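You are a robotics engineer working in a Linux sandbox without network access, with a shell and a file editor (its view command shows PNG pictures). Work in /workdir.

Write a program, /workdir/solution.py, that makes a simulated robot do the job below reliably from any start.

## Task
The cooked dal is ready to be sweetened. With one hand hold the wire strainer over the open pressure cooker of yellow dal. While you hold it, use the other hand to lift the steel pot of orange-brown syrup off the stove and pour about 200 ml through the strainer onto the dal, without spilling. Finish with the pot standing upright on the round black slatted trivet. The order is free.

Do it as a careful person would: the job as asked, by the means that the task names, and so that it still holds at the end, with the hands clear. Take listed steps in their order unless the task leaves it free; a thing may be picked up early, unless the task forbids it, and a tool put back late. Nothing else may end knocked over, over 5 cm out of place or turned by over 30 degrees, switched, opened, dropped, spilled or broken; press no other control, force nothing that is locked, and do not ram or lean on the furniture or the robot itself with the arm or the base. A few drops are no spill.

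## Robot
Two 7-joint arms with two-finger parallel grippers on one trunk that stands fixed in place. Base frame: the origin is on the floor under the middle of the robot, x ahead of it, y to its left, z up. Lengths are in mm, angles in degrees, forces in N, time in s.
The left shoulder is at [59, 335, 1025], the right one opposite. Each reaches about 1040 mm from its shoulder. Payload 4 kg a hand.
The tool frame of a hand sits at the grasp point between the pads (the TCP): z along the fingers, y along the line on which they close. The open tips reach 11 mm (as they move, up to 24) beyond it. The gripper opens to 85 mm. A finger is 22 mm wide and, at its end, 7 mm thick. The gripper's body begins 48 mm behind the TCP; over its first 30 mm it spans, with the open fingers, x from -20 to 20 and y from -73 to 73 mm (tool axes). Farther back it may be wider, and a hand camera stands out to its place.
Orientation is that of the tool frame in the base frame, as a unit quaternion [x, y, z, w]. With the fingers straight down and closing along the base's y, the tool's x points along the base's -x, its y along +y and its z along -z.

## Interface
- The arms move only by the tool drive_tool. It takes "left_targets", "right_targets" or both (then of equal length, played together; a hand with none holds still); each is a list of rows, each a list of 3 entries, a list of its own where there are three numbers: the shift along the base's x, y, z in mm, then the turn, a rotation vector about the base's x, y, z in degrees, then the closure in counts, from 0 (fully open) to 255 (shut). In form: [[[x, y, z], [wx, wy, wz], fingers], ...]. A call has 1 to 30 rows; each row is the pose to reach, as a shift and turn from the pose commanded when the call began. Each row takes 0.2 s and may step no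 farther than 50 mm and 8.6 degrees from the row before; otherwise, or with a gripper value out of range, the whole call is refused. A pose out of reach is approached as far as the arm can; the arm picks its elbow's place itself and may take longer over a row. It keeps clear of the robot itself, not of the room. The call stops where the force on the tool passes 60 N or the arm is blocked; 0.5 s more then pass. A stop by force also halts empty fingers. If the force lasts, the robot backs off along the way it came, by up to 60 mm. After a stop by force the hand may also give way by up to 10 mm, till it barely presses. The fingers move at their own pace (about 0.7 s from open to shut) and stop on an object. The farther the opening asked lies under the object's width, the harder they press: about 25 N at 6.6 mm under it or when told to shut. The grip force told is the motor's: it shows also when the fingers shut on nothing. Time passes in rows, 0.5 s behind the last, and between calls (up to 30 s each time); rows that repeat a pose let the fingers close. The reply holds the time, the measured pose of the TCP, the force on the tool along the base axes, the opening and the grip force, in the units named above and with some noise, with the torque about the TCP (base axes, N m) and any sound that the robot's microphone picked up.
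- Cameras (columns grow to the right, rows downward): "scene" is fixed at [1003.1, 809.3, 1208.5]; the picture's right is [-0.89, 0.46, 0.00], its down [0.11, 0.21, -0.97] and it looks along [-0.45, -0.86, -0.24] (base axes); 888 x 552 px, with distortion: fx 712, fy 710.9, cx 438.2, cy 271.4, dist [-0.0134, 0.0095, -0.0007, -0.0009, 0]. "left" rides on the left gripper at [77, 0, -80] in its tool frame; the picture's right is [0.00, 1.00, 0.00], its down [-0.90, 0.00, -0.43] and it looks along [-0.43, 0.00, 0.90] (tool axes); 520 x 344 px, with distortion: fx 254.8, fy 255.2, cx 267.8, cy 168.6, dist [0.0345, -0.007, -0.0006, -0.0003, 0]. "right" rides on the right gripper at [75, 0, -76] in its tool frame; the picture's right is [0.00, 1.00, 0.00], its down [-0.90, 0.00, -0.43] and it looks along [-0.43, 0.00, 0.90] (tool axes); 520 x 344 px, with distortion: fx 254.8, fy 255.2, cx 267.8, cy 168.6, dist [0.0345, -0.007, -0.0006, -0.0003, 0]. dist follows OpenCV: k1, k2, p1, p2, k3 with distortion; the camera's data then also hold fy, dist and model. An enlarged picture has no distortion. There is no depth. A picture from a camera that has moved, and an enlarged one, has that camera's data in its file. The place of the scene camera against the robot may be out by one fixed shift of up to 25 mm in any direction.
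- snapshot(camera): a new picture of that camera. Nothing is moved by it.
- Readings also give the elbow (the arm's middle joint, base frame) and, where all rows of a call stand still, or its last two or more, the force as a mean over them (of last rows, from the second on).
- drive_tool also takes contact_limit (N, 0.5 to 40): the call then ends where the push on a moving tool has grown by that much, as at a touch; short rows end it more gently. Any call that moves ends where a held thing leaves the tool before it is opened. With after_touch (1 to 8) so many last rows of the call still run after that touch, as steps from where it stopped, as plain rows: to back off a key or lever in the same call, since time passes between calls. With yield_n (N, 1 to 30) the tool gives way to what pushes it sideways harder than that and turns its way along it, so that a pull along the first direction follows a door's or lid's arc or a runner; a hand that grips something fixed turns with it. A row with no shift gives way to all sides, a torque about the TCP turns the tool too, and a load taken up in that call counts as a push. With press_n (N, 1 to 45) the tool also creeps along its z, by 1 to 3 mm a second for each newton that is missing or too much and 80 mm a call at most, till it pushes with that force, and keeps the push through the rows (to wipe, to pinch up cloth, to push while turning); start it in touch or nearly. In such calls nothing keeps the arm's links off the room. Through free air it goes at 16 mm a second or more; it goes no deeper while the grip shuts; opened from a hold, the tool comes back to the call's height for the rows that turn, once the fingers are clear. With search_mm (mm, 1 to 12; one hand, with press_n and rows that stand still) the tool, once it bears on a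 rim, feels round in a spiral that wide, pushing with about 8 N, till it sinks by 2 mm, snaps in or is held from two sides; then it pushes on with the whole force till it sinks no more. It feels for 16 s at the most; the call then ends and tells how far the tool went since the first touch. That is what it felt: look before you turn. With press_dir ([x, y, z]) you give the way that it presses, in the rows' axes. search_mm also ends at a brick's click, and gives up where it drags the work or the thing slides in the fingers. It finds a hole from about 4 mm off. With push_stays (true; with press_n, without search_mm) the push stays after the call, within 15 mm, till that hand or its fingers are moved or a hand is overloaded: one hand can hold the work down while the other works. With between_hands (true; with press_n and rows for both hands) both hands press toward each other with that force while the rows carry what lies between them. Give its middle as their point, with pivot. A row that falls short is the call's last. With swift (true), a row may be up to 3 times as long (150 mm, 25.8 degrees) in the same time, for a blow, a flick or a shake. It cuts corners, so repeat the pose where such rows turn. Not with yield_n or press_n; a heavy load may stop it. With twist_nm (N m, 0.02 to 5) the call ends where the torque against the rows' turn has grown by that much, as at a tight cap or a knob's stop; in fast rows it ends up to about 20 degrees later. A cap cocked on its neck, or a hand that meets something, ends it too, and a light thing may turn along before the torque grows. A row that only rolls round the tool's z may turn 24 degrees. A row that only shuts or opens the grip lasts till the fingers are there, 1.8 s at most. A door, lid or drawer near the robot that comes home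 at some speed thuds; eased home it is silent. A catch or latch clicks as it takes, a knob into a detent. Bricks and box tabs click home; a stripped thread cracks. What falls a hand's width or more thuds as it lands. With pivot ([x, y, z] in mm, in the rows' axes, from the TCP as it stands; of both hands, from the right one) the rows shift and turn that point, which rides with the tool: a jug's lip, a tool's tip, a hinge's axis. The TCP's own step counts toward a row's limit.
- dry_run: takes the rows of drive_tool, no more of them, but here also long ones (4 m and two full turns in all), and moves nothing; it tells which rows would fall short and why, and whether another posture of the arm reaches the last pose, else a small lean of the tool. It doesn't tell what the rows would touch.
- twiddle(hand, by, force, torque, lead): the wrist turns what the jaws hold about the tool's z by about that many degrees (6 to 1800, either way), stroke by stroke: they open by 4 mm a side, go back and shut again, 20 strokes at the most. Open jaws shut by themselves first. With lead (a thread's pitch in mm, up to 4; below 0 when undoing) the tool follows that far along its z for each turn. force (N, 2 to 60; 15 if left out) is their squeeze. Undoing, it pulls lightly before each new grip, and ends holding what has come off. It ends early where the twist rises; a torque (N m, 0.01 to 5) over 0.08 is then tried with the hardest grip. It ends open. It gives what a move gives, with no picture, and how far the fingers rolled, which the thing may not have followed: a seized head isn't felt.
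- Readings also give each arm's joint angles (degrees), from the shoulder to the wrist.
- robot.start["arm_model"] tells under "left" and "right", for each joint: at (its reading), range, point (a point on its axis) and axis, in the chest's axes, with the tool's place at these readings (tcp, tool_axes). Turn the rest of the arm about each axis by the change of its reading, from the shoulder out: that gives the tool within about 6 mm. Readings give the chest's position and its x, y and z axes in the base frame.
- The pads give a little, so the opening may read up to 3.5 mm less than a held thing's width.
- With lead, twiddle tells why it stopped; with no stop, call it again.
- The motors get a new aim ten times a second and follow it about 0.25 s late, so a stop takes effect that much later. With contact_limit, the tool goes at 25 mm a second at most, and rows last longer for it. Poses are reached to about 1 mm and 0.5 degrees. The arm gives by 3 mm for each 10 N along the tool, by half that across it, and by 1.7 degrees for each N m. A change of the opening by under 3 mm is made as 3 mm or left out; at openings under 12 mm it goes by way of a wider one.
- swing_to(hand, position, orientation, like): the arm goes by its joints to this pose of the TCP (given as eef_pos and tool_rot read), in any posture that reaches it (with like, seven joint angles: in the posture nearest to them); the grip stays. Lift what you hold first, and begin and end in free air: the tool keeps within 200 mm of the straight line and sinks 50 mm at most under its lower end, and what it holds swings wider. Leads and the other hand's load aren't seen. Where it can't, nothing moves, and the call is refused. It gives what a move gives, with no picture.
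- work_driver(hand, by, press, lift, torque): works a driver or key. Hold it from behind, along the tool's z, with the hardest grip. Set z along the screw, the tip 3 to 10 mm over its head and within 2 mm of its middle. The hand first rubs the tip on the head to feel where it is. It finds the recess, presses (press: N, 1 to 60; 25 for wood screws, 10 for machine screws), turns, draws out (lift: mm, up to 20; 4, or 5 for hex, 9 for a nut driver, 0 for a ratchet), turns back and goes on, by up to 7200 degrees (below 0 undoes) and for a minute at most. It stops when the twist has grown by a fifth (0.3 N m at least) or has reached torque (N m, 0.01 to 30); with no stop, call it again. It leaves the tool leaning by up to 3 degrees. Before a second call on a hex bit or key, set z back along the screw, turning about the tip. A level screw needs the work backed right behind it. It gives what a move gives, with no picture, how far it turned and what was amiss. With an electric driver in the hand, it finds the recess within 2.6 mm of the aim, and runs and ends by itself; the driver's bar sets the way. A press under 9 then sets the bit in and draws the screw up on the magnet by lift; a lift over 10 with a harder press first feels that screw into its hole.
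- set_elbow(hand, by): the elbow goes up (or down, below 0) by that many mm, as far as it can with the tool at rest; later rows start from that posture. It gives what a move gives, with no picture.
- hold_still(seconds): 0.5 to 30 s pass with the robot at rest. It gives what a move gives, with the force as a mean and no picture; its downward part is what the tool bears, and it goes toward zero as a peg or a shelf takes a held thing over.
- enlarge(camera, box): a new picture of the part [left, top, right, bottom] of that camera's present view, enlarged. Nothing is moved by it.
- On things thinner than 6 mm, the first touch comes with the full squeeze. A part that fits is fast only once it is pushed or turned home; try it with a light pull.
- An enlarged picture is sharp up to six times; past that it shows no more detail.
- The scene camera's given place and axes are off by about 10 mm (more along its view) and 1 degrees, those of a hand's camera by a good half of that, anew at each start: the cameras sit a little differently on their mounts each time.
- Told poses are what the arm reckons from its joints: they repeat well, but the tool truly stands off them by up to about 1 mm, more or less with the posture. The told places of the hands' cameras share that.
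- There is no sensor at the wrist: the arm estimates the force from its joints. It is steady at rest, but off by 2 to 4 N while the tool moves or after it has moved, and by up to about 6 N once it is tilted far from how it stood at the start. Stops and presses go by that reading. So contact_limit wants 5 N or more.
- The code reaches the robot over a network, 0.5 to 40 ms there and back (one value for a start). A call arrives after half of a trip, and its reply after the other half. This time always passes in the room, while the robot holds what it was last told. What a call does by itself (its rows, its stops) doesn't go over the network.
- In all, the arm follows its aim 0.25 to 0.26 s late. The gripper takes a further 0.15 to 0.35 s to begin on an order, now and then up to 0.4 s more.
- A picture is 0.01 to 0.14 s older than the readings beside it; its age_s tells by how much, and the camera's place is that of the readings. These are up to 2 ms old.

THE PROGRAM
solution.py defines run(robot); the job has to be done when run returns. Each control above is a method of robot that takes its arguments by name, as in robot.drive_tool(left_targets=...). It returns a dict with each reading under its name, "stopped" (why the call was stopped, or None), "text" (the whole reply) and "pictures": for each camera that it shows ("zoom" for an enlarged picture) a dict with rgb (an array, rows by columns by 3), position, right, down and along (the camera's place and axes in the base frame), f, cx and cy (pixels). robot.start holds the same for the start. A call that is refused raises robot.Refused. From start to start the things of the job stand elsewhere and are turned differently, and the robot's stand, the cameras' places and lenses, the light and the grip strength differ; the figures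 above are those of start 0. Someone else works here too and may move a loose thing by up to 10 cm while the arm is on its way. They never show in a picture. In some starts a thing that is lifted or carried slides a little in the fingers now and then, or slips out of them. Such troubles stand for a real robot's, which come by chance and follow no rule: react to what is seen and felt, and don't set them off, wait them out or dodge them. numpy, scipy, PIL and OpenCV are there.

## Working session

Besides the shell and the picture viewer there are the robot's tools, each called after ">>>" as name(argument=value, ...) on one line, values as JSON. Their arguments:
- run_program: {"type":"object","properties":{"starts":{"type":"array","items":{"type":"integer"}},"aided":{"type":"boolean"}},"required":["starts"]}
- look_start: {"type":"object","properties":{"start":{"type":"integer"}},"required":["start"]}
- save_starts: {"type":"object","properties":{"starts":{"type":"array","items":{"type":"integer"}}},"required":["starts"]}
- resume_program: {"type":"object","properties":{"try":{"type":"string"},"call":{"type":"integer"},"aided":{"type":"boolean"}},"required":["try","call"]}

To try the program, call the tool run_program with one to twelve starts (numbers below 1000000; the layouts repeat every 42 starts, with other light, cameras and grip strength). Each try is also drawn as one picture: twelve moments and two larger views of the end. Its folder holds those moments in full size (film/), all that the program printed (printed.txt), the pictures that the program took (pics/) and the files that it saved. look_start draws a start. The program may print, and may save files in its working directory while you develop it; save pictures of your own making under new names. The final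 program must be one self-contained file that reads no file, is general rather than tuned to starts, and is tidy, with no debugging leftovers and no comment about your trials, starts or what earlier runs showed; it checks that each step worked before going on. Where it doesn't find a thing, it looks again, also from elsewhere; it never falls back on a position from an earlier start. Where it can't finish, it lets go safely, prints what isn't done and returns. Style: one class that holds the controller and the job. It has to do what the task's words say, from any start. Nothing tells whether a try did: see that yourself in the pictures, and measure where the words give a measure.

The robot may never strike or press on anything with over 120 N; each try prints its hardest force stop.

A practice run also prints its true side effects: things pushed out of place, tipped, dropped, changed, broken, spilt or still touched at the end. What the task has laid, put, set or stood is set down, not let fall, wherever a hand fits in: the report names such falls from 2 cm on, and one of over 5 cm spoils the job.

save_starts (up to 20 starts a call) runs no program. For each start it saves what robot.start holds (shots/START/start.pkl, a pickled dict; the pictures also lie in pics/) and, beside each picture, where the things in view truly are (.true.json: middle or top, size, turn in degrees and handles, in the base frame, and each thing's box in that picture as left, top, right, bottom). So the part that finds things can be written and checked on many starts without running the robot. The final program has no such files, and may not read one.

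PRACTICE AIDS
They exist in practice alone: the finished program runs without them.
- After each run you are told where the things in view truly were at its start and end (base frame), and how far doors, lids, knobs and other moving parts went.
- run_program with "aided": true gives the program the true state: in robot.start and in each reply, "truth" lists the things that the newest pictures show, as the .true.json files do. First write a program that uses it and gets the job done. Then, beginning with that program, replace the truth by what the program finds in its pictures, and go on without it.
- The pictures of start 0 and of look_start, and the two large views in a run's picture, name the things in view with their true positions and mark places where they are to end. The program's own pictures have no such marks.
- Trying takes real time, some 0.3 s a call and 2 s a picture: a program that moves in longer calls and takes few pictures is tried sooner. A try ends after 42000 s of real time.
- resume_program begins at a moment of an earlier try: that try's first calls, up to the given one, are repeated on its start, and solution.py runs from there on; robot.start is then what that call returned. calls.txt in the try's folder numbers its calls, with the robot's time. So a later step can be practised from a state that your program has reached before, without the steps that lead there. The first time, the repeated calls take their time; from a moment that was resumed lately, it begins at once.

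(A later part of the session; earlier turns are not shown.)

```bash
cd /workdir; cat dev/head.py; cat dev/mk.py
```

```text
"""Strains about 200 ml of syrup from the pot onto the dal and leaves the pot on the trivet.

The left hand holds the strainer. The right hand clamps the pot between base and rim and tilts it
as far as its shape says for the amount. Back on the burner, the syrup's level tells how much was
poured; the pot is then taken by its rim, which leaves its base free, and stood on the trivet.
Things are found by fitting their outlines to the pictures of the hand cameras.
Lengths are in mm and angles in degrees; poses are 4 x 4 matrices in the base frame.
"""
from itertools import product
from types import SimpleNamespace

import cv2
import numpy as np
from numpy.linalg import inv, norm
from scipy.ndimage import gaussian_filter1d, map_coordinates, maximum_filter
from scipy.optimize import brentq
from scipy.spatial.transform import Rotation

WANTED_ML, SHORT_ML = 200.0, 35.0
CLINGING_ML = 20.0  # what the thick syrup still has above the edge when the pot is tilted back
RUN_OFF_S, DRIP_S = 2.5, 2.0
POURS, TROUBLES = 3, 8
USUAL_WORKTOP = 800.0

POT_RADIUS, POT_HEIGHT, POT_BORE, POT_FLOOR = 90.0, 74.0, 70.7, -72.5
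POT_WALL = ((-64.0, -14.0), (69.2, 72.0))  # two heights and the wall's outer radii there
POT_HEEL = (65.8, -72.0)  # radius and height of the base's rounded edge
POT_WEIR = (72.0, -3.0)  # radius and height of the edge that the syrup has to pass
COOKER_RADIUS, COOKER_HEIGHT = 124.0, 116.0
COOKER_HANDLES = ((-152, -28, -50), (278, 28, -8))
STRAINER_RADIUS, STRAINER_HEIGHT = 56.7, 49.0
STRAINER_DIP = 14.0  # it rests either level or with its handle down by this much
TRIVET_RADIUS, TRIVET_HEIGHT = 76.5, 15.0
STOVE_BOX = np.array([[-150.0, -700.0, -300.0], [300.0, 116.0, -115.0]])  # from the rim of the pot on it

# Shift and turn of one row, and the number of rows over which a move gathers and loses speed.
BRISK, CARRY, GENTLE, CREEP = (46.0, 8.0, 2), (26.0, 4.0, 4), (10.0, 2.0, 2), (2.5, 0.6, 1)
LIFTING, TIPPING, POURING = (5.0, 1.0, 2), (14.0, 3.0, 2), (5.0, 0.9, 1)
OPEN, SHUT = 0, 255
OTHER = {"left": "right", "right": "left"}
EASY_BEND = 104.0  # of the wrist, on the way from place to place
STAND_OFF, POT_LIFT = 65.0, 48.0
STRAINER_LIFT = 120.0  # enough for it to clear the cooker if it should swing down in the fingers
CLAMP_DROOP = 1.7  # degrees by which the clamped pot hangs down for each mm that it prises the fingers apart
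RIM_SLANTS = ((67, 25, 47), (66, 30, 46), (65, 35, 45), (63, 35, 44), (62, 38, 44), (60, 40, 43))  # firmest first

# For measuring a thing: the radius that is enlarged, and the side, dip, distance, roll and pan of each view.
SIGHTS = {
    "pot": (125, [(-25, 48, 290, 60, -12), (25, 45, 290, 60, 12), (0, 58, 280, -10, 0), (-10, 45, 290, -80, 0)]),
    "strainer": (190, [(0, 85, 300, -10, 0), (60, 62, 300, 20, 0), (-60, 62, 300, -20, 0), (0, 80, 320, 100, 0)]),
}

# Spheres (x, y, z, radius) that cover a hand in its tool frame.
HAND = np.array([
    [0, 0, 0, 20], [0, 30, -50, 30], [0, -30, -50, 30], [0, 0, -90, 42], [0, 0, -135, 44], [0, 0, -180, 48],
    [0, 0, -240, 48], [0, 0, -310, 55], [80, 0, -88, 32], [-45, 0, -110, 26], [55, 22, -178, 32], [55, -22, -178, 32]],
    dtype=float)
KNUCKLES = np.array([[0, 54, -62, 22], [0, -54, -62, 22]], dtype=float)  # they stand out when it is wide open
UP = np.array([0.0, 0.0, 1.0])


# Geometry

def unit(v):
    return v / norm(v, axis=-1, keepdims=True)


def toward(azimuth):
    a = np.radians(azimuth)
    return np.array([np.cos(a), np.sin(a), 0.0])


def bearing(v):
    return np.degrees(np.arctan2(v[1], v[0]))


def wrap(angle):
    return (angle + 180.0) % 360.0 - 180.0


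def angle_between(a, b):
    return np.degrees(np.arctan2(norm(np.cross(a, b)), np.dot(a, b)))


def rigid(position, rotation):
    pose = np.eye(4)
    pose[:3, :3], pose[:3, 3] = rotation, position
    return pose


def frame(position=(0, 0, 0), yaw=0.0, pitch=0.0, roll=0.0):
    """A pose whose x axis heads along yaw and dips by pitch."""
    return rigid(position, Rotation.from_euler("ZYX", [yaw, pitch, roll], degrees=True).as_matrix())


def rotation(vector):
    return Rotation.from_rotvec(vector, degrees=True).as_matrix()


def turn_between(a, b):
    """The rotation vector, in base axes, that takes pose a to pose b."""
    return Rotation.from_matrix(b[:3, :3] @ a[:3, :3].T).as_rotvec(degrees=True)


def swing(a, b):
    """The shortest rotation that takes direction a to direction b."""
    axis = np.cross(a, b)
    return rotation(axis / max(norm(axis), 1e-9) * angle_between(a, b))


def nudge(step):
    return rigid(step[:3], rotation(step[3:]))


def shifted(pose, by):
    return rigid(pose[:3, 3] + by, pose[:3, :3])


def backed(pose, by):
    return shifted(pose, -by * pose[:3, 2])


def apply(pose, points):
    return np.asarray(points, float) @ pose[:3, :3].T + pose[:3, 3]


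def dipped(pose, pivot, angle):
    return pose @ frame(pivot, pitch=angle) @ inv(frame(pivot))


def distance(a, b):
    return norm(a[:3, 3] - b[:3, 3])


def tilt_of(pose):
    return angle_between(pose[:3, 2], UP)


def without_roll(pose):
    return frame(pose[:3, 3], bearing(pose[:3, 0]), angle_between(pose[:3, 0], UP) - 90)


def camera_bearing(tool):
    """The side on which the hand's camera would be if the fingers were swung to point down."""
    return bearing(swing(tool[:3, 2], -UP) @ tool[:3, 0])


def box_gap(points, low, high):
    return norm(np.maximum(np.maximum(low - points, points - high), 0), axis=1)


def drum_gap(points, top, radius):
    beside = np.maximum(norm(points[:, :2] - top[:2], axis=1) - radius, 0)
    return np.hypot(beside, np.maximum(points[:, 2] - top[2], 0))


def spheres_gap(a, b):
    return np.min(norm(a[:, None, :3] - b[None, :, :3], axis=2) - a[:, None, 3] - b[None, :, 3])


def placed(pose, spheres):
    return np.column_stack([apply(pose, spheres[:, :3]), spheres[:, 3]])


def paced(path, pace):
    """One pose a row along a closely spaced path, starting and ending softly."""
    shift, turn, ramp = pace
    steps = [max(distance(a, b) / shift, norm(turn_between(a, b)) / turn, 1e-6) for a, b in zip(path, path[1:])]
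    done = np.r_[0, np.cumsum(steps)]
    count = int(np.ceil(done[-1])) + ramp - 1
    speeds = np.minimum(np.minimum(np.arange(1, count + 1), np.arange(count, 0, -1)), ramp)
    rows = []
    for index in np.interp(np.cumsum(speeds) / speeds.sum() * done[-1], done, np.arange(len(path))):
        i = min(int(index), len(path) - 2)
        a, b, part = path[i], path[i + 1], index - i
        rows.append(rigid(a[:3, 3] + part * (b - a)[:3, 3], rotation(part * turn_between(a, b)) @ a[:3, :3]))
    return rows


# Grips: the tool in a thing's frame, the thing's width there, the closures for coming near it and onto it,
# and the angle by which it may tip in the fingers. The pot's x axis points from the grip to the pouring lip.

def clamp_grip():
    """The hand level, one finger under the pot's base and one across its flange."""
    tool = frame((-60.2, 0, -37.5), pitch=2.0) @ frame(yaw=90, roll=90)
    return SimpleNamespace(tool=tool, width=72.3, ajar=OPEN, near=36, play=8.0)


def rim_grip(steep, lean, depth):
    """The fingers slantwise across the pot's flange and wall, which wedges it against drooping.

    Their lean along the rim brings the wrist nearer to the robot.
    """
    slant = frame(pitch=steep)
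    inward, across, along = slant[:3, 0], slant[:3, 2], np.array([0.0, -1.0, 0.0])
    cos, sin = np.cos(np.radians(lean)), np.sin(np.radians(lean))
    z, x = cos * inward + sin * along, cos * along - sin * inward
    width = 18.5 * across[0] - 4.0 * across[2] + 1.5
    tip = np.array([-POT_RADIUS, 0.0, -1.0]) + depth * inward + (27.0 * sin - 11.0 * cos) * along
    tool = rigid(tip - 24.0 * z + 11.0 * x + across * width / 2, np.column_stack([x, np.cross(z, x), z]))
    return SimpleNamespace(tool=tool, width=16.0, ajar=90, near=185, play=8.0)


def strainer_grip(lean):
    """The fingers on the plate at the handle's root, the camera over the handle."""
    tool = backed(frame((78.0, 0, 0), pitch=lean, roll=180.0), 6.0)
    return SimpleNamespace(tool=tool, width=13.0, ajar=90, near=185, play=20.0)


# Pouring

def pouring_pose(ring, heading, tilt):
    """The pot with its lip just short of the ring's middle and its base a little above the ring."""
    a = np.radians(tilt)
    height = 16.0 + max(20.0 - tilt, 0.0) + POT_HEIGHT * np.cos(a) - 22.0 * np.sin(a)
    return frame(ring - 12.0 * toward(heading) + height * UP, heading, tilt) @ frame((-POT_RADIUS, 0, 0))


def volume_under(level, tilt):
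    """The syrup (ml) in a tilted pot whose axis meets the surface at the given height."""
    x = np.linspace(-POT_BORE, POT_BORE, 201)
    depth = np.maximum(level - POT_FLOOR + x * np.tan(np.radians(tilt)), 0)
    return np.sum(2 * np.sqrt(np.maximum(POT_BORE ** 2 - x ** 2, 0)) * depth) * (x[1] - x[0]) / 1000


def volume_at_tilt(tilt):
    """The most that the pot can hold at a tilt."""
    return volume_under(POT_WEIR[1] - POT_WEIR[0] * np.tan(np.radians(tilt)), tilt)


def tilt_for_volume(volume):
    return brentq(lambda tilt: volume_at_tilt(tilt) - np.clip(volume, 40, volume_at_tilt(1)), 0, 85)


# Outlines: rows of an edge point and the direction from its bright to its dark side

def arc(radius, start=0.0, end=360.0, height=0.0, outward=1.0, spacing=5.0):
    count = max(2, int(np.radians(end - start) * radius / spacing))
    out = np.array([toward(start + (end - start) * (i + 0.5) / count) for i in range(count)])
    return np.hstack([radius * out + height * UP, outward * out])


def bar(start, end, half_width, height=0.0, spacing=5.0):
    start, end = np.array([*start, height]), np.array([*end, height])
    count = max(2, int(norm(end - start) / spacing))
    middle = start + np.outer((np.arange(count) + 0.5) / count, end - start)
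    side = np.tile(np.cross(UP, unit(end - start)), (count, 1))
    return np.vstack([np.hstack([middle + half_width * s, s]) for s in (side, -side)])


def wires(*corners):
    """A bent wire and its mirror image."""
    return np.vstack([bar((a[0], s * a[1]), (b[0], s * b[1]), 1.75, -1.0)
                      for a, b in zip(corners, corners[1:]) for s in (1, -1)])


def slat(offset):
    half = np.sqrt(TRIVET_RADIUS ** 2 - offset ** 2) - 16
    return bar((-half, offset), (half, offset), 4.0, spacing=9.0)


# A thing's frame lies in the middle of its round top, with x along its handle or slats.
HANDLE = wires((103, 5.7), (131, 13.5), (185, 14.7), (194, 5))
THINGS = {
    "pot": SimpleNamespace(
        height=220.0, hue=(15, 40), turns=0, rim=arc(POT_RADIUS + 0.7, height=-0.5, spacing=3.0),
        detail=arc(73.2, height=-5.0, outward=-1.0)),
    "cooker": SimpleNamespace(
        height=COOKER_HEIGHT, hue=(40, 70), turns=360, rim=arc(102.8, height=-2.0, outward=-1.0),
        detail=np.vstack([arc(122.3, a - 10, a + 10) for a in range(30, 360, 60)]
                         + [arc(115.0, a - 13, a + 13, -1.0) for a in range(60, 360, 60)]
                         + [arc(124.0, -7, 7, -5.0, spacing=2.0), bar((150, 0), (255, 0), 14.0, -14.0)])),
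    "strainer": SimpleNamespace(
        height=STRAINER_HEIGHT, hue=None, turns=360, rim=arc(STRAINER_RADIUS, 10, 350, -0.5),
        detail=np.vstack([bar((60, 0), (87, 0), 6.5), HANDLE, wires((-60, 11.5), (-77, 9.7))])),
    "trivet": SimpleNamespace(
        height=TRIVET_HEIGHT, hue=None, turns=180, rim=arc(TRIVET_RADIUS + 0.4),
        detail=np.vstack([slat(18.5 * k) for k in range(-3, 4)])),
}
BODIES = {
    "pot": np.array([[0, 0, -37, 80]] + [[*70 * toward(a)[:2], -8, 22] for a in range(0, 360, 30)], dtype=float),
    "strainer": np.array([[0, 0, -10, 58], [-65, 0, 0, 16], [130, 0, 0, 18], [180, 0, 0, 18]], dtype=float),
}


def outline_of(name):
    thing = THINGS[name]
    return np.vstack([thing.rim, thing.detail]) if thing.turns else thing.rim


def side_outline(eye):
    """The pot's silhouette for an eye beside it; an upward direction marks an upright edge."""
    facing, wall = bearing(eye), []
    for height, side in product(np.arange(-14.0, -64.0, -2.0), (1, -1)):
        radius = np.interp(height, *POT_WALL)
        azimuth = facing + side * np.degrees(np.arccos(radius / norm(eye[:2])))
        wall.append([*(radius * toward(azimuth) + height * UP), *UP])
    return np.vstack([wall, arc(POT_RADIUS, facing - 80, facing + 80, -0.8),
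                      arc(POT_HEEL[0], facing - 45, facing + 45, POT_HEEL[1], spacing=3.0)])


# Pictures

def make_view(picture, tool):
    """A picture with what the fits need; steel stands out best from food and worktop in blue."""
    rgb = np.asarray(picture["rgb"])
    grey = rgb[..., 2].astype(np.float32)
    return SimpleNamespace(
        tool=tool, rgb=rgb, grey=grey, slope=np.gradient(cv2.GaussianBlur(grey, (0, 0), 1.0))[::-1],
        focal=np.array([picture["f"], picture.get("fy", picture["f"])]),
        centre=np.array([picture["cx"], picture["cy"]]), dist=np.array(picture.get("dist", np.zeros(5))))


def project(view, camera, points):
    """Pixel positions of points; those far off the camera's axis land outside the picture."""
    local = (points - camera[:3, 3]) @ camera[:3, :3]
    flat = np.clip(local[..., :2] / np.maximum(local[..., 2:], 1.0), -1.5, 1.5)
    x, y = flat[..., 0], flat[..., 1]
    k1, k2, p1, p2, k3 = view.dist
    r2 = x * x + y * y
    gain = 1 + r2 * (k1 + r2 * (k2 + r2 * k3))
    x, y = x * gain + 2 * p1 * x * y + p2 * (r2 + 2 * x * x), y * gain + p1 * (r2 + 2 * y * y) + 2 * p2 * x * y
    return np.stack([x, y], axis=-1) * view.focal + view.centre


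def in_picture(view, pixels):
    return ((pixels >= 3) & (pixels < np.array(view.grey.shape[::-1]) - 4)).all(axis=-1)


def sample(image, pixels):
    return map_coordinates(image, [pixels[..., 1], pixels[..., 0]], order=1, mode="nearest")


def projected_edges(view, camera, pose, outline):
    """Where an outline lies in a picture, its bright-to-dark directions there, and the pixels per mm."""
    points, normals = apply(pose, outline[:, :3]), outline[:, 3:] @ pose[:3, :3].T
    pixels = project(view, camera, points)
    along = project(view, camera, points + np.cross(pose[:3, 2], normals) + outline[:, 5:] * normals) - pixels
    across = np.column_stack([along[:, 1], -along[:, 0]]) + 1e-9
    side = np.sum(across * (project(view, camera, points + normals) - pixels), axis=1)
    zoom = view.focal[0] / np.median(norm(points - camera[:3, 3], axis=1))
    return pixels, unit(across) * np.where(side < 0, -1, 1)[:, None], zoom


def snap_to_edges(view, camera, pose, outline, reach, signed):
    """Finds the strongest edge within reach of each point of an outline."""
    pixels, normals, zoom = projected_edges(view, camera, pose, outline)
    reach = max(2.0, reach * zoom)
    steps = np.arange(-reach, reach + 0.1, 0.2)
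    profile = sample(view.grey, pixels[:, None] + steps[:, None] * normals[:, None])
    slope = -gaussian_filter1d(profile, 4.0, order=1, mode="nearest") / 0.2
    slope = slope if signed else np.abs(slope)
    peaks = np.where(slope == maximum_filter(slope, (1, 5)), slope, 0)
    best = np.argmax(peaks * (1 - 0.3 * (steps / reach) ** 2), axis=1)
    strength = peaks[np.arange(len(best)), best]
    shown = in_picture(view, pixels)
    good = shown & (strength > 2.5) & (np.abs(steps[best]) < reach - 0.5)
    return SimpleNamespace(good=good, shown=shown.sum(), at=(pixels + steps[best, None] * normals)[good], zoom=zoom,
                           normals=normals[good], weights=strength[good] / (strength[good] + 8.0))


def fit(views, mount, pose, outline, spread, mount_spread=(), reaches=(6, 3, 2), signed=True):
    """Moves a thing's pose, and the camera's mount if it has a spread, till the outline lies on edges.

    A spread tells by how much each of three shifts and three turns may be off. An outline that is
    not signed may be dark on either side.
    Returns the pose, the mount and the least share of the outline that any view shows on an edge.
    """
    spreads = np.r_[spread, mount_spread]

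    def moved(terms):
        step = terms * spreads
        return pose @ nudge(step[:6]), mount @ nudge(step[6:]) if len(mount_spread) else mount

    def misses(terms):
        thing, on_tool = moved(terms)
        points = apply(thing, outline[:, :3])
        return [np.sum((project(view, view.tool @ on_tool, points[e.good]) - e.at) * e.normals, axis=1) / e.zoom
                for view, e in zip(views, edges)]

    terms = np.zeros(len(spreads))
    for reach in reaches:
        thing, on_tool = moved(terms)
        edges = [snap_to_edges(view, view.tool @ on_tool, thing, outline, reach, signed) for view in views]
        weights = np.concatenate([e.weights for e in edges]) * 20 / len(outline)
        for _ in range(4):
            miss = np.concatenate(misses(terms))
            slopes = np.array([(np.concatenate(misses(terms + 1e-3 * d)) - miss) / 1e-3 for d in np.eye(len(terms))])
            trusted = slopes * weights / (1 + (miss / (0.3 * reach)) ** 2)
            terms -= np.linalg.solve(trusted @ slopes.T + np.eye(len(terms)), trusted @ miss + terms)
    share = min(np.sum(np.abs(m) < 1.5) / max(e.shown, len(outline) / 4) for m, e in zip(misses(terms), edges))
    return (*moved(terms), share)


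def refit(view, mount, name, pose, outline, spread, reaches, pivot=(0, 0, 0)):
    """Fits a thing's pose, turning it about a pivot; returns it with a grade up to 1.

    A pot that is seen from the side is fitted by its silhouette, which chance edges match more often.
    """
    eye = apply(inv(pose), (view.tool @ mount)[:3, 3])
    beside = name == "pot" and eye[2] < 0
    outline = (side_outline(eye) if beside else outline) - (*pivot, 0, 0, 0)
    pose, _, share = fit([view], mount, pose @ frame(pivot), outline, spread, reaches=reaches, signed=not beside)
    return pose @ inv(frame(pivot)), 2.5 * share - 1.5 if beside else share


def round_things(view, camera, rim, around, half):
    """Likely middles of level rims within half of a place and near its height, best first."""
    cell, sizes = 2.5, np.arange(0.84, 1.17, 0.02)
    ticks = np.arange(-half - 130, half + 130.1, cell)
    grid = around + np.stack(np.meshgrid(ticks, ticks, [0.0], indexing="ij"), axis=-1)[:, :, 0]
    pixels = project(view, camera, grid)
    blur = max(0.5, 0.4 * cell * view.focal[0] / norm(around - camera[:3, 3]))
    top_view = cv2.GaussianBlur(sample(cv2.GaussianBlur(view.grey, (0, 0), blur), pixels), (0, 0), 0.8)
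    slope = -np.stack(np.gradient(top_view)) * in_picture(view, pixels)
    field = (slope / (norm(slope, axis=0) + 4.0)).astype(np.float32)
    scores = []
    for size in sizes:
        cells = np.rint(rim[:, :2] * size / cell).astype(int)
        edge = np.abs(cells).max()
        kernel = np.zeros((2 * edge + 1, 2 * edge + 1, 2), np.float32)
        np.add.at(kernel, tuple((cells + edge).T), rim[:, 3:5] / len(rim))
        scores.append(sum(cv2.filter2D(field[k], -1, kernel[..., k], borderType=cv2.BORDER_CONSTANT) for k in (0, 1)))
    best = np.max(scores, axis=0) * (np.abs(grid - around).max(axis=-1) <= half)
    size = sizes[np.argmax(scores, axis=0)]
    peaks = sorted(map(tuple, np.argwhere((best == maximum_filter(best, 15)) & (best > 0.2))), key=lambda p: -best[p])
    return [camera[:3, 3] + (grid[p] - camera[:3, 3]) / size[p] for p in peaks[:6]]


def agreement(view, camera, pose, outline):
    """How well a picture shows an outline, from -1 to 1; parts out of view count as nothing."""
    pixels, normals, _ = projected_edges(view, camera, pose, outline)
    slope = np.column_stack([sample(s, pixels) for s in view.slope])
    return np.mean(-np.sum(slope * normals, axis=1) / (norm(slope, axis=1) + 2.0) * in_picture(view, pixels))


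def share_of_hue(view, camera, pose, hue):
    """The share of a vessel's mouth that shows a strong colour within the given hues."""
    pixels = project(view, camera, apply(pose, np.vstack([arc(r)[:, :3] for r in (15, 35, 55)])))
    colour = np.column_stack([sample(view.rgb[..., k].astype(np.float32), pixels) for k in range(3)])
    h, s, _ = cv2.cvtColor(colour[None] / 255, cv2.COLOR_RGB2HSV)[0].T
    return np.mean((h > hue[0]) & (h < hue[1]) & (s > 0.3) & in_picture(view, pixels))


def detect(view, mount, name, around, half):
    """The pose of a thing that stands within half of a place, or None. A wide search goes by colour too."""
    thing, camera, best, best_score = THINGS[name], view.tool @ mount, None, 0.4
    for place in round_things(view, camera, thing.rim, around, half):
        level = fit([view], mount, frame(place), thing.rim, (10, 10, 20, 0, 0, 0), reaches=(4,))[0]
        if half > 200 and thing.hue and share_of_hue(view, camera, level, thing.hue) < 0.5:
            continue
        for dip in (0.0, STRAINER_DIP) if name == "strainer" else (0.0,):
            pose = level
            if thing.turns:
                turned = [level @ frame(yaw=yaw, pitch=dip) for yaw in np.arange(0, thing.turns, 2.0)]
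                pose = max(turned, key=lambda p: agreement(view, camera, p, thing.detail))
                pose = fit([view], mount, pose, outline_of(name), (10, 10, 20, 0, 0, 5), reaches=(4, 3, 2))[0]
            score = min(agreement(view, camera, pose, part) for part in (thing.rim, thing.detail))
            if score > best_score:
                best, best_score = pose, score
    return best


def syrup_level(views, mount, pots):
    """The height in the pot's frame at which the surface, seen on the far wall, meets its axis; or None."""
    levels, steps = np.arange(-12.0, -95.0, -0.2), []
    for view, pot in zip(views, pots):
        camera = view.tool @ mount
        away = bearing(-apply(inv(pot), camera[:3, 3]))
        wall = arc(POT_BORE, away - 85, away + 85, spacing=0.7)[:, :3]
        wall[:, 2] = -(wall @ pot[2, :3]) / pot[2, 2]
        lines = wall + levels[:, None, None] * UP
        pixels = project(view, camera, apply(pot, lines))
        shade = sample(np.log(view.rgb[..., :2].astype(np.float32).sum(axis=-1) + 10), pixels)
        slope = -gaussian_filter1d(shade, 3, axis=0, order=1, mode="nearest") / 0.2
        on_wall = (lines[..., 2] > POT_FLOOR + 2) & (lines[..., 2] < -10)
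        steps.append(np.mean(slope * on_wall * in_picture(view, pixels), axis=1))
    step = np.mean(steps, axis=0)
    return levels[np.argmax(step)] if step.max() > 0.012 else None


# usage: mk.py main.py [mark.pkl]; core.py = head.py + job.py
import sys,base64,zlib,pickle
core=open('/workdir/dev/head.py').read()+open('/workdir/dev/job.py').read(); open('/workdir/dev/core.py','w').write(core)
if len(sys.argv)>1:
    if sys.argv[1]=='final': s=core+'\n\ndef run(robot):\n    Job(robot).run()\n'
    else:
        s=core+open('/workdir/dev/hooks.py').read()
        if len(sys.argv)>2:
            b=open(sys.argv[2],'rb').read(); s+=f'STATE={base64.b64encode(zlib.compress(b))!r}\n'; print('resume at call',pickle.loads(b)[2])
        s+=open(sys.argv[1]).read()
    compile(s,'s','exec'); open('/workdir/solution.py','w').write(s)
```

```bash
cd /workdir; sed -n 1,430p dev/job.py
```

```text
class Job:
    """Drives the robot through the job. A step that goes wrong raises RuntimeError."""

    def __init__(self, robot):
        self.robot, self.readings = robot, robot.start
        self.closure = {"left": OPEN, "right": OPEN}
        self.arm, self.mount = {}, {}
        for hand in self.closure:
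            model, camera = robot.start["arm_model"][hand], robot.start["pictures"][hand]
            joints = np.array(model["point"])
            self.arm[hand] = SimpleNamespace(
                shoulder=joints[1] + robot.start["chest position"], upper=norm(joints[3] - joints[1]),
                fore=norm(joints[5] - joints[3]), hand=norm(model["tcp"] - joints[5]),
                sense=-np.sign(np.dot(model["axis"][6], model["tool_axes"][2])))
            axes = np.column_stack([camera["right"], camera["down"], camera["along"]])
            self.mount[hand] = inv(self.tool(hand)) @ rigid(camera["position"], axes)
        self.hand_of = {"strainer": "left", "trivet": "left", "pot": "right", "cooker": "right"}
        self.worktop = USUAL_WORKTOP
        self.place = {}  # where each thing was last seen standing
        self.held = {}  # the pose in its tool's frame of each thing in a hand
        self.grip = {}  # how each thing was last taken
        self.disturbed = set()  # things that have to be found anew before they are taken
        self.strainer_home = self.burner = self.plan = None
        self.full_ml = self.left_ml = 0.0
        self.pours = 0
        self.gauged = self.strainer_at_home = True
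        self.pot_on_trivet = False
        self.cocked = {"left": False, "right": False}

    # The arms

    def tool(self, hand):
        return rigid(self.readings[f"{hand}_eef_pos"], Rotation.from_quat(self.readings[f"{hand}_tool_rot"]).as_matrix())

    def has_pot(self, hand):
        return "pot" in self.held and self.hand_of["pot"] == hand

    def may_lean(self, hand):
        return not (self.has_pot(hand) or self.cocked[hand])

    def pot_is_clamped(self):
        return "pot" in self.held and self.grip["pot"].ajar == OPEN

    def outreach(self, hand, tool):
        """The way from the shoulder to the wrist."""
        return backed(tool, self.arm[hand].hand)[:3, 3] - self.arm[hand].shoulder

    def elbow(self, hand, tool):
        """The highest place that the elbow can have."""
        arm, out = self.arm[hand], self.outreach(hand, tool)
        along = np.clip((arm.upper ** 2 - arm.fore ** 2 + out @ out) / (2 * norm(out)), -arm.upper, arm.upper)
        upward = unit(np.cross(np.cross(out, UP), out))
        return arm.shoulder + along * unit(out) + np.sqrt(arm.upper ** 2 - along ** 2) * upward

    def forearm(self, hand, tool):
        return self.arm[hand].shoulder + self.outreach(hand, tool) - self.elbow(hand, tool)

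    def bend(self, hand, tool):
        return angle_between(self.forearm(hand, tool), tool[:3, 2])

    def twist(self, hand, tool):
        """Roughly the last joint's angle for a hand that points downward."""
        return wrap(camera_bearing(tool) - bearing(self.outreach(hand, tool)))

    def ease(self, hand, tool, downward=True):
        """How far a pose is from the arm's limits and from a straight wrist, roughly in mm."""
        out, bend = self.outreach(hand, tool), self.bend(hand, tool)
        twist = abs(self.twist(hand, tool)) if downward else 0.0
        return min(715 - norm(out), norm(out[:2]) - 260, 3 * (bend - 12), 3 * (112 - bend), 3 * (160 - twist))

    def within_reach(self, hand, tool, near=300.0, far=690.0):
        """The pose shifted level, if need be, so that the wrist is neither too near nor too far."""
        out = self.outreach(hand, tool)
        flat = out * (1, 1, 0)
        wanted = np.clip(norm(flat), near, np.sqrt(max(far ** 2 - out[2] ** 2, near ** 2)))
        return shifted(tool, unit(flat) * wanted - flat)

    def unbent(self, hand, tool, most=EASY_BEND):
        """The pose with the fingers swung toward the forearm's line if the wrist would bend too far."""
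        excess = max(self.bend(hand, tool) - most, 0) if self.may_lean(hand) else 0
        axis = unit(np.cross(tool[:3, 2], self.forearm(hand, tool)) + 1e-9)
        return rigid(tool[:3, 3], rotation(0.7 * excess * axis) @ tool[:3, :3])

    def limb(self, hand, tool):
        """Spheres that cover a hand and its forearm."""
        elbow, forearm = self.elbow(hand, tool), self.forearm(hand, tool)
        return np.vstack([placed(tool, HAND), *([*(elbow + t * forearm), 55] for t in (0, 0.25, 0.5, 0.75))])

    def cooker_gap(self, spheres):
        points, cooker = spheres[:, :3], self.place["cooker"]
        gaps = [drum_gap(points, cooker[:3, 3], COOKER_RADIUS), box_gap(apply(inv(cooker), points), *COOKER_HANDLES)]
        return np.min(np.min(gaps, axis=0) - spheres[:, 3])

    def room_gap(self, spheres):
        """The least gap between spheres and the cooker, the stove or the worktop."""
        gaps = np.minimum(spheres[:, 2] - self.worktop, box_gap(spheres[:, :3], *(self.burner + STOVE_BOX)))
        return min(np.min(gaps - spheres[:, 3]), self.cooker_gap(spheres))

    def path_to(self, hand, goal):
        """Closely spaced poses to the goal; the hand turns the way round that its last joint allows."""
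        start = self.tool(hand)
        ends = [self.outreach(hand, pose) for pose in (start, goal)]
        yaw = wrap(camera_bearing(goal) - camera_bearing(start))
        twist = self.arm[hand].sense * self.readings[f"{hand}_joint angles"][6]
        twist += yaw - wrap(bearing(ends[1]) - bearing(ends[0]))
        if abs(twist) > 190 and self.may_lean(hand):
            yaw -= 360 * np.sign(twist)
        rest = turn_between(start, frame(yaw=-yaw) @ goal)
        near, far = min(280, *map(norm, np.array(ends)[:, :2])), max(690, *map(norm, ends))
        most = max(EASY_BEND, self.bend(hand, start), self.bend(hand, goal))
        line = [rigid((start + t * (goal - start))[:3, 3], rotation(t * yaw * UP) @ rotation(t * rest) @ start[:3, :3])
                for t in np.linspace(0, 1, 41)]
        return [self.within_reach(hand, self.unbent(hand, pose, most), near, far) for pose in line]

    def drive(self, hand, path, pace, touch=None):
        """Follows a path. Tells whether it was ended by the touch (N) that was asked for."""
        base, half = self.tool(hand), len(path) // 2
        rows = [[(pose - base)[:3, 3].tolist(), turn_between(base, pose).tolist(), self.closure[hand]]
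                for pose in paced(path, pace)]
        if len(rows) > 30:
            return self.drive(hand, path[:half + 1], pace, touch) or self.drive(hand, path[half:], pace, touch)
        self.readings = self.robot.drive_tool(**{f"{hand}_targets": rows}, **{"contact_limit": touch} if touch else {})
        self.check_loads()
        if self.readings["stopped"] and not touch:
            raise RuntimeError(f"the {hand} arm was {self.readings['stopped']}")
        return bool(self.readings["stopped"])

    def raise_elbow(self, hand, allowed):
        """Keeps the arm in the posture that the planning reckons with."""
        sag = self.elbow(hand, self.tool(hand))[2] - self.readings[f"{hand}_elbow"][2]
        if sag > allowed:
            self.readings = self.robot.set_elbow(hand=hand, by=float(sag + 15))

    def move(self, hand, goal, pace=BRISK, slack=5.0):
        for _ in range(3):
            self.drive(hand, self.path_to(hand, goal), pace)
            if distance(self.tool(hand), goal) < slack and norm(turn_between(self.tool(hand), goal)) < 0.4 * slack:
                return
            if self.may_lean(hand):
                self.raise_elbow(hand, 5.0)
        raise RuntimeError(f"the {hand} arm cannot get to {np.round(goal[:3, 3])}")

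    def pass_by(self, hand, goal, pace=BRISK):
        """Moves to a way point, or as near to it as the arm can come."""
        if self.may_lean(hand):
            self.move(hand, self.within_reach(hand, self.unbent(hand, goal), 200.0, 712.0), pace, 30.0)
            self.raise_elbow(hand, 25.0)
        else:
            self.move(hand, self.within_reach(hand, goal, 240.0, 712.0), pace, 8.0)

    def lift_to(self, hand, height, pace=BRISK):
        lift = height - self.tool(hand)[2, 3]
        if lift > 5:
            self.pass_by(hand, shifted(self.tool(hand), lift * UP), pace)

    def feel_toward(self, hand, goal, pace, force, slack):
        """Moves till the goal or a touch, twice if the touch comes early; tells whether it got near."""
        for _ in range(2):
            self.drive(hand, self.path_to(hand, goal), pace, force)
            if distance(self.tool(hand), goal) < slack:
                return True
        return False

    def set_fingers(self, hand, *closures):
        self.closure[hand] = closures[-1]
        rows = [[[0, 0, 0], [0, 0, 0], closure] for closure in closures]
        self.readings = self.robot.drive_tool(**{f"{hand}_targets": rows})

    def wait(self, seconds):
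        self.readings = self.robot.hold_still(seconds=seconds)
        self.check_loads()

    def opening(self, name):
        return self.readings[f"{self.hand_of[name]}_gripper_width"]

    def check_loads(self):
        for name in list(self.held):
            if self.opening(name) < 6.0:
                self.place[name] = self.pose_of(name)
                del self.held[name]
                raise RuntimeError(f"the {name} slipped out of the fingers")

    def parking(self, hand, twist):
        shoulder = self.arm[hand].shoulder
        side = 15 * np.sign(shoulder[1])
        return frame(shoulder * (1, 1, 0) + 400 * toward(side) + (self.worktop + 330) * UP, side + twist, roll=180)

    def swing_to(self, hand, goal, posture):
        self.readings = self.robot.swing_to(hand=hand, position=goal[:3, 3].tolist(), like=posture,
                                            orientation=Rotation.from_matrix(goal[:3, :3]).as_quat().tolist())
        if self.readings["stopped"]:
            raise RuntimeError(f"the {hand} arm was {self.readings['stopped']}")

    def cock_wrist(self):
        """Levels the parked right hand by bending its wrist back, the one way in which it can pour.

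        For a pot that stands far away the elbow is set inward, which eases the shoulder's load.
        """
        shoulder = self.arm["right"].shoulder
        inward = np.interp(norm(self.place["pot"][:3, 3] - shoulder), (850, 940), (-15, 38))
        goal = rigid(shoulder * (1, 1, 0) + (720, 0, self.worktop + 340), clamp_grip().tool[:3, :3])
        self.swing_to("right", goal, [inward, 35, 1.4 * inward, 110, 0, -50, 90])
        self.cocked["right"] = True

    def rise(self, hand):
        """Takes an empty hand straight up, over everything on the worktop, opens it and unwinds the arm."""
        self.lift_to(hand, self.worktop + 290)
        if self.closure[hand] != OPEN:
            self.set_fingers(hand, OPEN)
        parking, tool, angles = self.parking(hand, 0), self.tool(hand), self.readings[f"{hand}_joint angles"]
        if self.cocked[hand]:
            self.pass_by(hand, rigid(parking[:3, 3] + 270 * tool[:3, 2] * (1, 1, 0), tool[:3, :3]))
        if min(angles[1], angles[5]) < 0 or abs(angles[2]) > 90:
            self.swing_to(hand, parking, [-15, 12, 0, 77, 0, 90, 0])
        self.cocked[hand] = False

    def stand_back(self, hand):
        """Takes a hand, with what it holds, out of the other's way."""
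        if self.has_pot(hand):
            aside = self.plan.staging if self.pot_is_clamped() else frame(self.burner, self.heading_of("pot"))
            self.carry_over("pot", aside, self.burner[2] + POT_LIFT)
        elif hand == "left" and "strainer" in self.held:
            self.carry_strainer_over(frame(self.arm[hand].shoulder + (440, 0, 0), 90))
        else:
            self.rise(hand)
            self.travel(hand, self.parking(hand, np.clip(self.twist(hand, self.tool(hand)), -90, 90)))

    def travel(self, hand, goal, pace=BRISK):
        """Moves to a way point unless the hand is there already."""
        if distance(self.tool(hand), goal) > 6 or norm(turn_between(self.tool(hand), goal)) > 2:
            self.pass_by(hand, goal, pace)

    def carry_over(self, name, pose, height):
        """Levels a thing, lifts it to a height and carries it to above a pose."""
        hand, here = self.hand_of[name], self.pose_of(name)
        if height > here[2, 3] + 8:
            self.pass_by(hand, self.tool_for(name, frame((*here[:2, 3], height), self.heading_of(name))), CARRY)
        self.travel(hand, self.tool_for(name, shifted(pose, (height - pose[2, 3]) * UP)), CARRY)

    def carry_strainer_over(self, pose):
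        self.carry_over("strainer", pose, self.ring_place(0)[2] + STRAINER_LIFT)

    # Looking

    def look(self, hand, at=None, radius=None):
        """A picture from a hand; with a place and a radius, an enlarged one of that part."""
        if at is None:
            return make_view(self.robot.snapshot(camera=hand)["pictures"][hand], self.tool(hand))
        whole = make_view(self.robot.start["pictures"][hand], self.tool(hand))
        camera, size = whole.tool @ self.mount[hand], np.array(whole.grey.shape[::-1])
        pixels = project(whole, camera, at + arc(radius)[:, :3])
        half = size * min(np.max(np.ptp(pixels, axis=0) / size), 1.0) / 2
        middle = np.clip((pixels.min(axis=0) + pixels.max(axis=0)) / 2, half, size - half)
        box = [int(value) for value in (*(middle - half), *(middle + half))]
        return make_view(self.robot.enlarge(camera=hand, box=box)["pictures"]["zoom"], whole.tool)

    def vantage(self, hand, target, side, dip, away, roll, pan=0.0):
        """A tool pose from which the camera has the target in view, above the fingers."""
        sight = frame(target, bearing(target - self.arm[hand].shoulder) + side, dip, roll) @ frame((-away, 0, 0))
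        on_sight = frame(yaw=pan, pitch=10) @ frame(yaw=-90, roll=-90) @ inv(self.mount[hand])
        for _ in range(5):
            tool = sight @ on_sight
            position = sight[:3, 3] + (self.within_reach(hand, tool, near=330.0) - tool)[:3, 3]
            sight = rigid(position, swing(sight[:3, 0], target - position) @ sight[:3, :3])
        return self.within_reach(hand, sight @ on_sight, near=330.0)

    def search(self, hand, *names):
        """Looks over the worktop from one place after another till the things are found."""
        side, missing = np.sign(self.arm[hand].shoulder[1]), set(names)
        lookouts = [(560, 230, 0), (880, 0, 180), (540, 0, 0), (540, 450, 0), (520, -200, 0), (800, 300, 100)]
        if hand == "left":
            lookouts.append(lookouts.pop(1))
        self.rise(hand)
        for x, y, height in lookouts:
            target = np.array([x, side * y, self.worktop + height])
            self.pass_by(hand, self.vantage(hand, target, 0, 50 if height else 80, 520 - height, 0))
            view = self.look(hand)
            for name in sorted(missing):
                around = target * (1, 1, 0) + (self.worktop + THINGS[name].height) * UP
                pose = detect(view, self.mount[hand], name, around, 420)
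                if pose is not None:
                    self.place[name] = pose
                    missing.remove(name)
            if not missing:
                return
        raise RuntimeError(f"cannot find the {' or the '.join(sorted(missing))}")

    def middle_of(self, name):
        return apply(self.place[name], (58 if name in ("strainer", "cooker") else 0, 0, 0))

    def find(self, name):
        """Takes a close look at a thing where it was last seen, and searches for it if it is gone."""
        hand = self.hand_of[name]
        self.rise(hand)
        for _ in range(2):
            around = self.middle_of(name)
            on_stove = name == "pot" and around[0] > self.burner[0] + STOVE_BOX[0, 0]
            around[2] = self.worktop + (POT_HEIGHT if name == "pot" and not on_stove else THINGS[name].height)
            self.pass_by(hand, self.vantage(hand, around, 0, 55 if on_stove else 80, 370, 0))
            pose = detect(self.look(hand), self.mount[hand], name, around, 200)
            if pose is not None:
                self.place[name] = pose
                return
            self.search(hand, name)
        raise RuntimeError(f"cannot get a good look at the {name}")

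    def stands_still(self, view, hand, name, least):
        """Whether a thing is where it was last seen; if so, its place is refined."""
        rocking = 5 if tilt_of(self.place[name]) > 5 else 0
        spread = (6, 6, 1, rocking, 0, 2 if THINGS[name].turns else 0)
        pose, grade = refit(view, self.mount[hand], name, self.place[name], outline_of(name), spread, (9, 5, 3, 2))
        if grade < least or distance(pose, self.place[name]) > 9:
            return False
        self.place[name] = without_roll(pose)
        return True

    def calibrate(self, name):
        """Fits a camera's mount and a thing's pose to views from several sides, and returns the views."""
        hand, seen = self.hand_of[name], []
        radius, sights = SIGHTS[name]
        for sight in sights:
            self.pass_by(hand, self.vantage(hand, self.middle_of(name), *sight))
            view = self.look(hand, self.middle_of(name), radius)
            pose = detect(view, self.mount[hand], name, self.place[name][:3, 3], 60)
            if pose is not None:
                seen.append((view, pose))
        if len(seen) >= 3:
            views, poses = zip(*sorted(seen, key=lambda pair: tilt_of(pair[1])))
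            start = rigid(np.mean(poses, axis=0)[:3, 3], poses[len(poses) // 2][:3, :3])
            spread = (20, 20, 20, 0.3, 0.3 + tilt_of(poses[-1]) / 2, 5 if THINGS[name].turns else 0)
            pose, mount, share = fit(views, self.mount[hand], start, outline_of(name), spread,
                                     mount_spread=(4, 4, 10, 0.6, 0.6, 0.6), reaches=(22, 12, 6, 3, 2, 2))
            if share > 0.6:
                self.place[name], self.mount[hand] = pose, mount
                self.disturbed.discard(name)
                return views
        self.disturbed.add(name)
        raise RuntimeError(f"cannot measure where the {name} is")

    def gauge(self):
        """Measures where the pot stands and how much syrup it holds."""
        views, mount = self.calibrate("pot"), self.mount[self.hand_of["pot"]]
        pots = [fit([view], mount, self.place["pot"], outline_of("pot"), (3, 3, 3, 0, 0, 0))[0] for view in views]
        level = syrup_level(views, mount, pots)
        if level is None:
            raise RuntimeError("cannot see the syrup's level")
        self.left_ml, self.gauged = volume_under(level, 0.0), True

    def pose_of(self, name):
        return self.tool(self.hand_of[name]) @ self.held[name]

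    def heading_of(self, name):
        return bearing(self.pose_of(name)[:3, 0])

    def tool_for(self, name, pose):
        return pose @ inv(self.held[name])

    def sits_well(self, name):
        """Measures how a thing sits in the fingers now; tells whether that is much as it was taken."""
        hand, grip = self.hand_of[name], self.grip[name]
        view, pivot = self.look(hand), grip.tool[:3, 3]
        guesses = [dipped(self.pose_of(name), pivot, dip) for dip in (0, 4, -4, 8, -8, 12, -12, 16, -16, 21, -21)]
        outline, spread, least = outline_of(name), (6, 6, 6, 5, 5, 0), 0.45
        if name == "strainer":
            outline, spread, least = HANDLE, (1.5, 0.7, 1, 1.5, 10, 1), 0.6
        elif self.pot_is_clamped():
            guesses = [dipped(view.tool @ inv(grip.tool), pivot, CLAMP_DROOP * (self.opening(name) - grip.width))]
            spread, least = (6, 6, 2, 1, 0.2, 0), 0.2
        best = None
        for guess in guesses:
            pose, grade = refit(view, self.mount[hand], name, guess, outline, spread, (7, 3, 2), pivot)
            if grade > least:
                least, best = grade + 0.05, pose
            if grade > 0.82:
                break
        if best is None:
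            return False
        self.held[name] = inv(view.tool) @ best
        return distance(inv(self.held[name]), grip.tool) < 10 and self.tipping(name) < grip.play

    def tipping(self, name):
        """The angle by which a thing has tipped in the fingers since it was taken."""
        return angle_between(self.grip[name].tool[2, :3], self.held[name][:3, 2])

    # Planning

    def ring_place(self, offset):
        """A place for the strainer's ring over the cooker's mouth, off its middle toward the left arm."""
        cooker = self.place["cooker"][:3, 3]
        return cooker + offset * toward(bearing(self.arm["left"].shoulder - cooker)) + 27 * UP

    def plan_pour(self):
        """Where to hold the strainer and from which side to pour, with both arms at ease and apart."""
        grip, options = clamp_grip().tool, []
        steepest = tilt_for_volume(self.full_ml - WANTED_ML - CLINGING_ML)
        for offset, heading in product((0, 15, 30), range(10, 101, 10)):
            ring = self.ring_place(offset)
            staging = frame((*(ring - (POT_RADIUS + 90) * toward(heading))[:2], self.burner[2] + POT_LIFT), heading)
            pots = [staging, pouring_pose(ring, heading, 0), pouring_pose(ring, heading, steepest)]
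            right_ease = min(self.ease("right", pot @ grip, downward=False) for pot in pots)
            right = np.vstack([[*self.limb("right", pot @ grip), *placed(pot, BODIES["pot"])] for pot in pots[1:]])
            for handle in range(max(heading - 40, 40), min(heading + 80, 130) + 1, 10):
                left = self.tool_for("strainer", frame(ring, handle))
                limb = self.limb("left", left)
                margin = min(right_ease, self.ease("left", left), spheres_gap(limb, right), self.cooker_gap(limb[1:]) + 10)
                score = min(margin, 25) + 0.1 * margin - 0.2 * offset - 0.05 * abs(heading - handle)
                options.append((score, SimpleNamespace(ring=ring, handle=handle, heading=heading, staging=staging)))
        self.plan = max(options, key=lambda option: option[0])[1]

    def strainer_rest(self):
        """The strainer's old pose, with the handle raised as far as the hand needs it."""
        for pitch in range(0, -21, -2):
            pose = self.strainer_home @ frame(pitch=pitch)
            tool = self.tool_for("strainer", pose)
            if self.room_gap(placed(tool, HAND[1:])) > 2 and self.bend("left", tool) < 113:
                break
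        return pose

    def strainer_over_cooker(self, lift=0.0):
        return self.tool_for("strainer", frame(self.plan.ring + lift * UP, self.plan.handle))

    def way_of(self, hand, seat, *tools):
        """Spheres that cover an arm and the pot in its hand on the way through some poses."""
        stops = [np.vstack([self.limb(hand, tool), placed(tool @ seat, BODIES["pot"])]) for tool in tools]
        return np.vstack([a + t * (b - a) for a, b in zip(stops, stops[1:]) for t in np.linspace(0, 1, 8)])

    def make_way(self, *tools):
        """Holds the strainer as near over the cooker as the way of the right arm and the pot allows."""
        way = self.way_of("right", inv(clamp_grip().tool), *tools)
        for aside in range(0, 701, 20):
```

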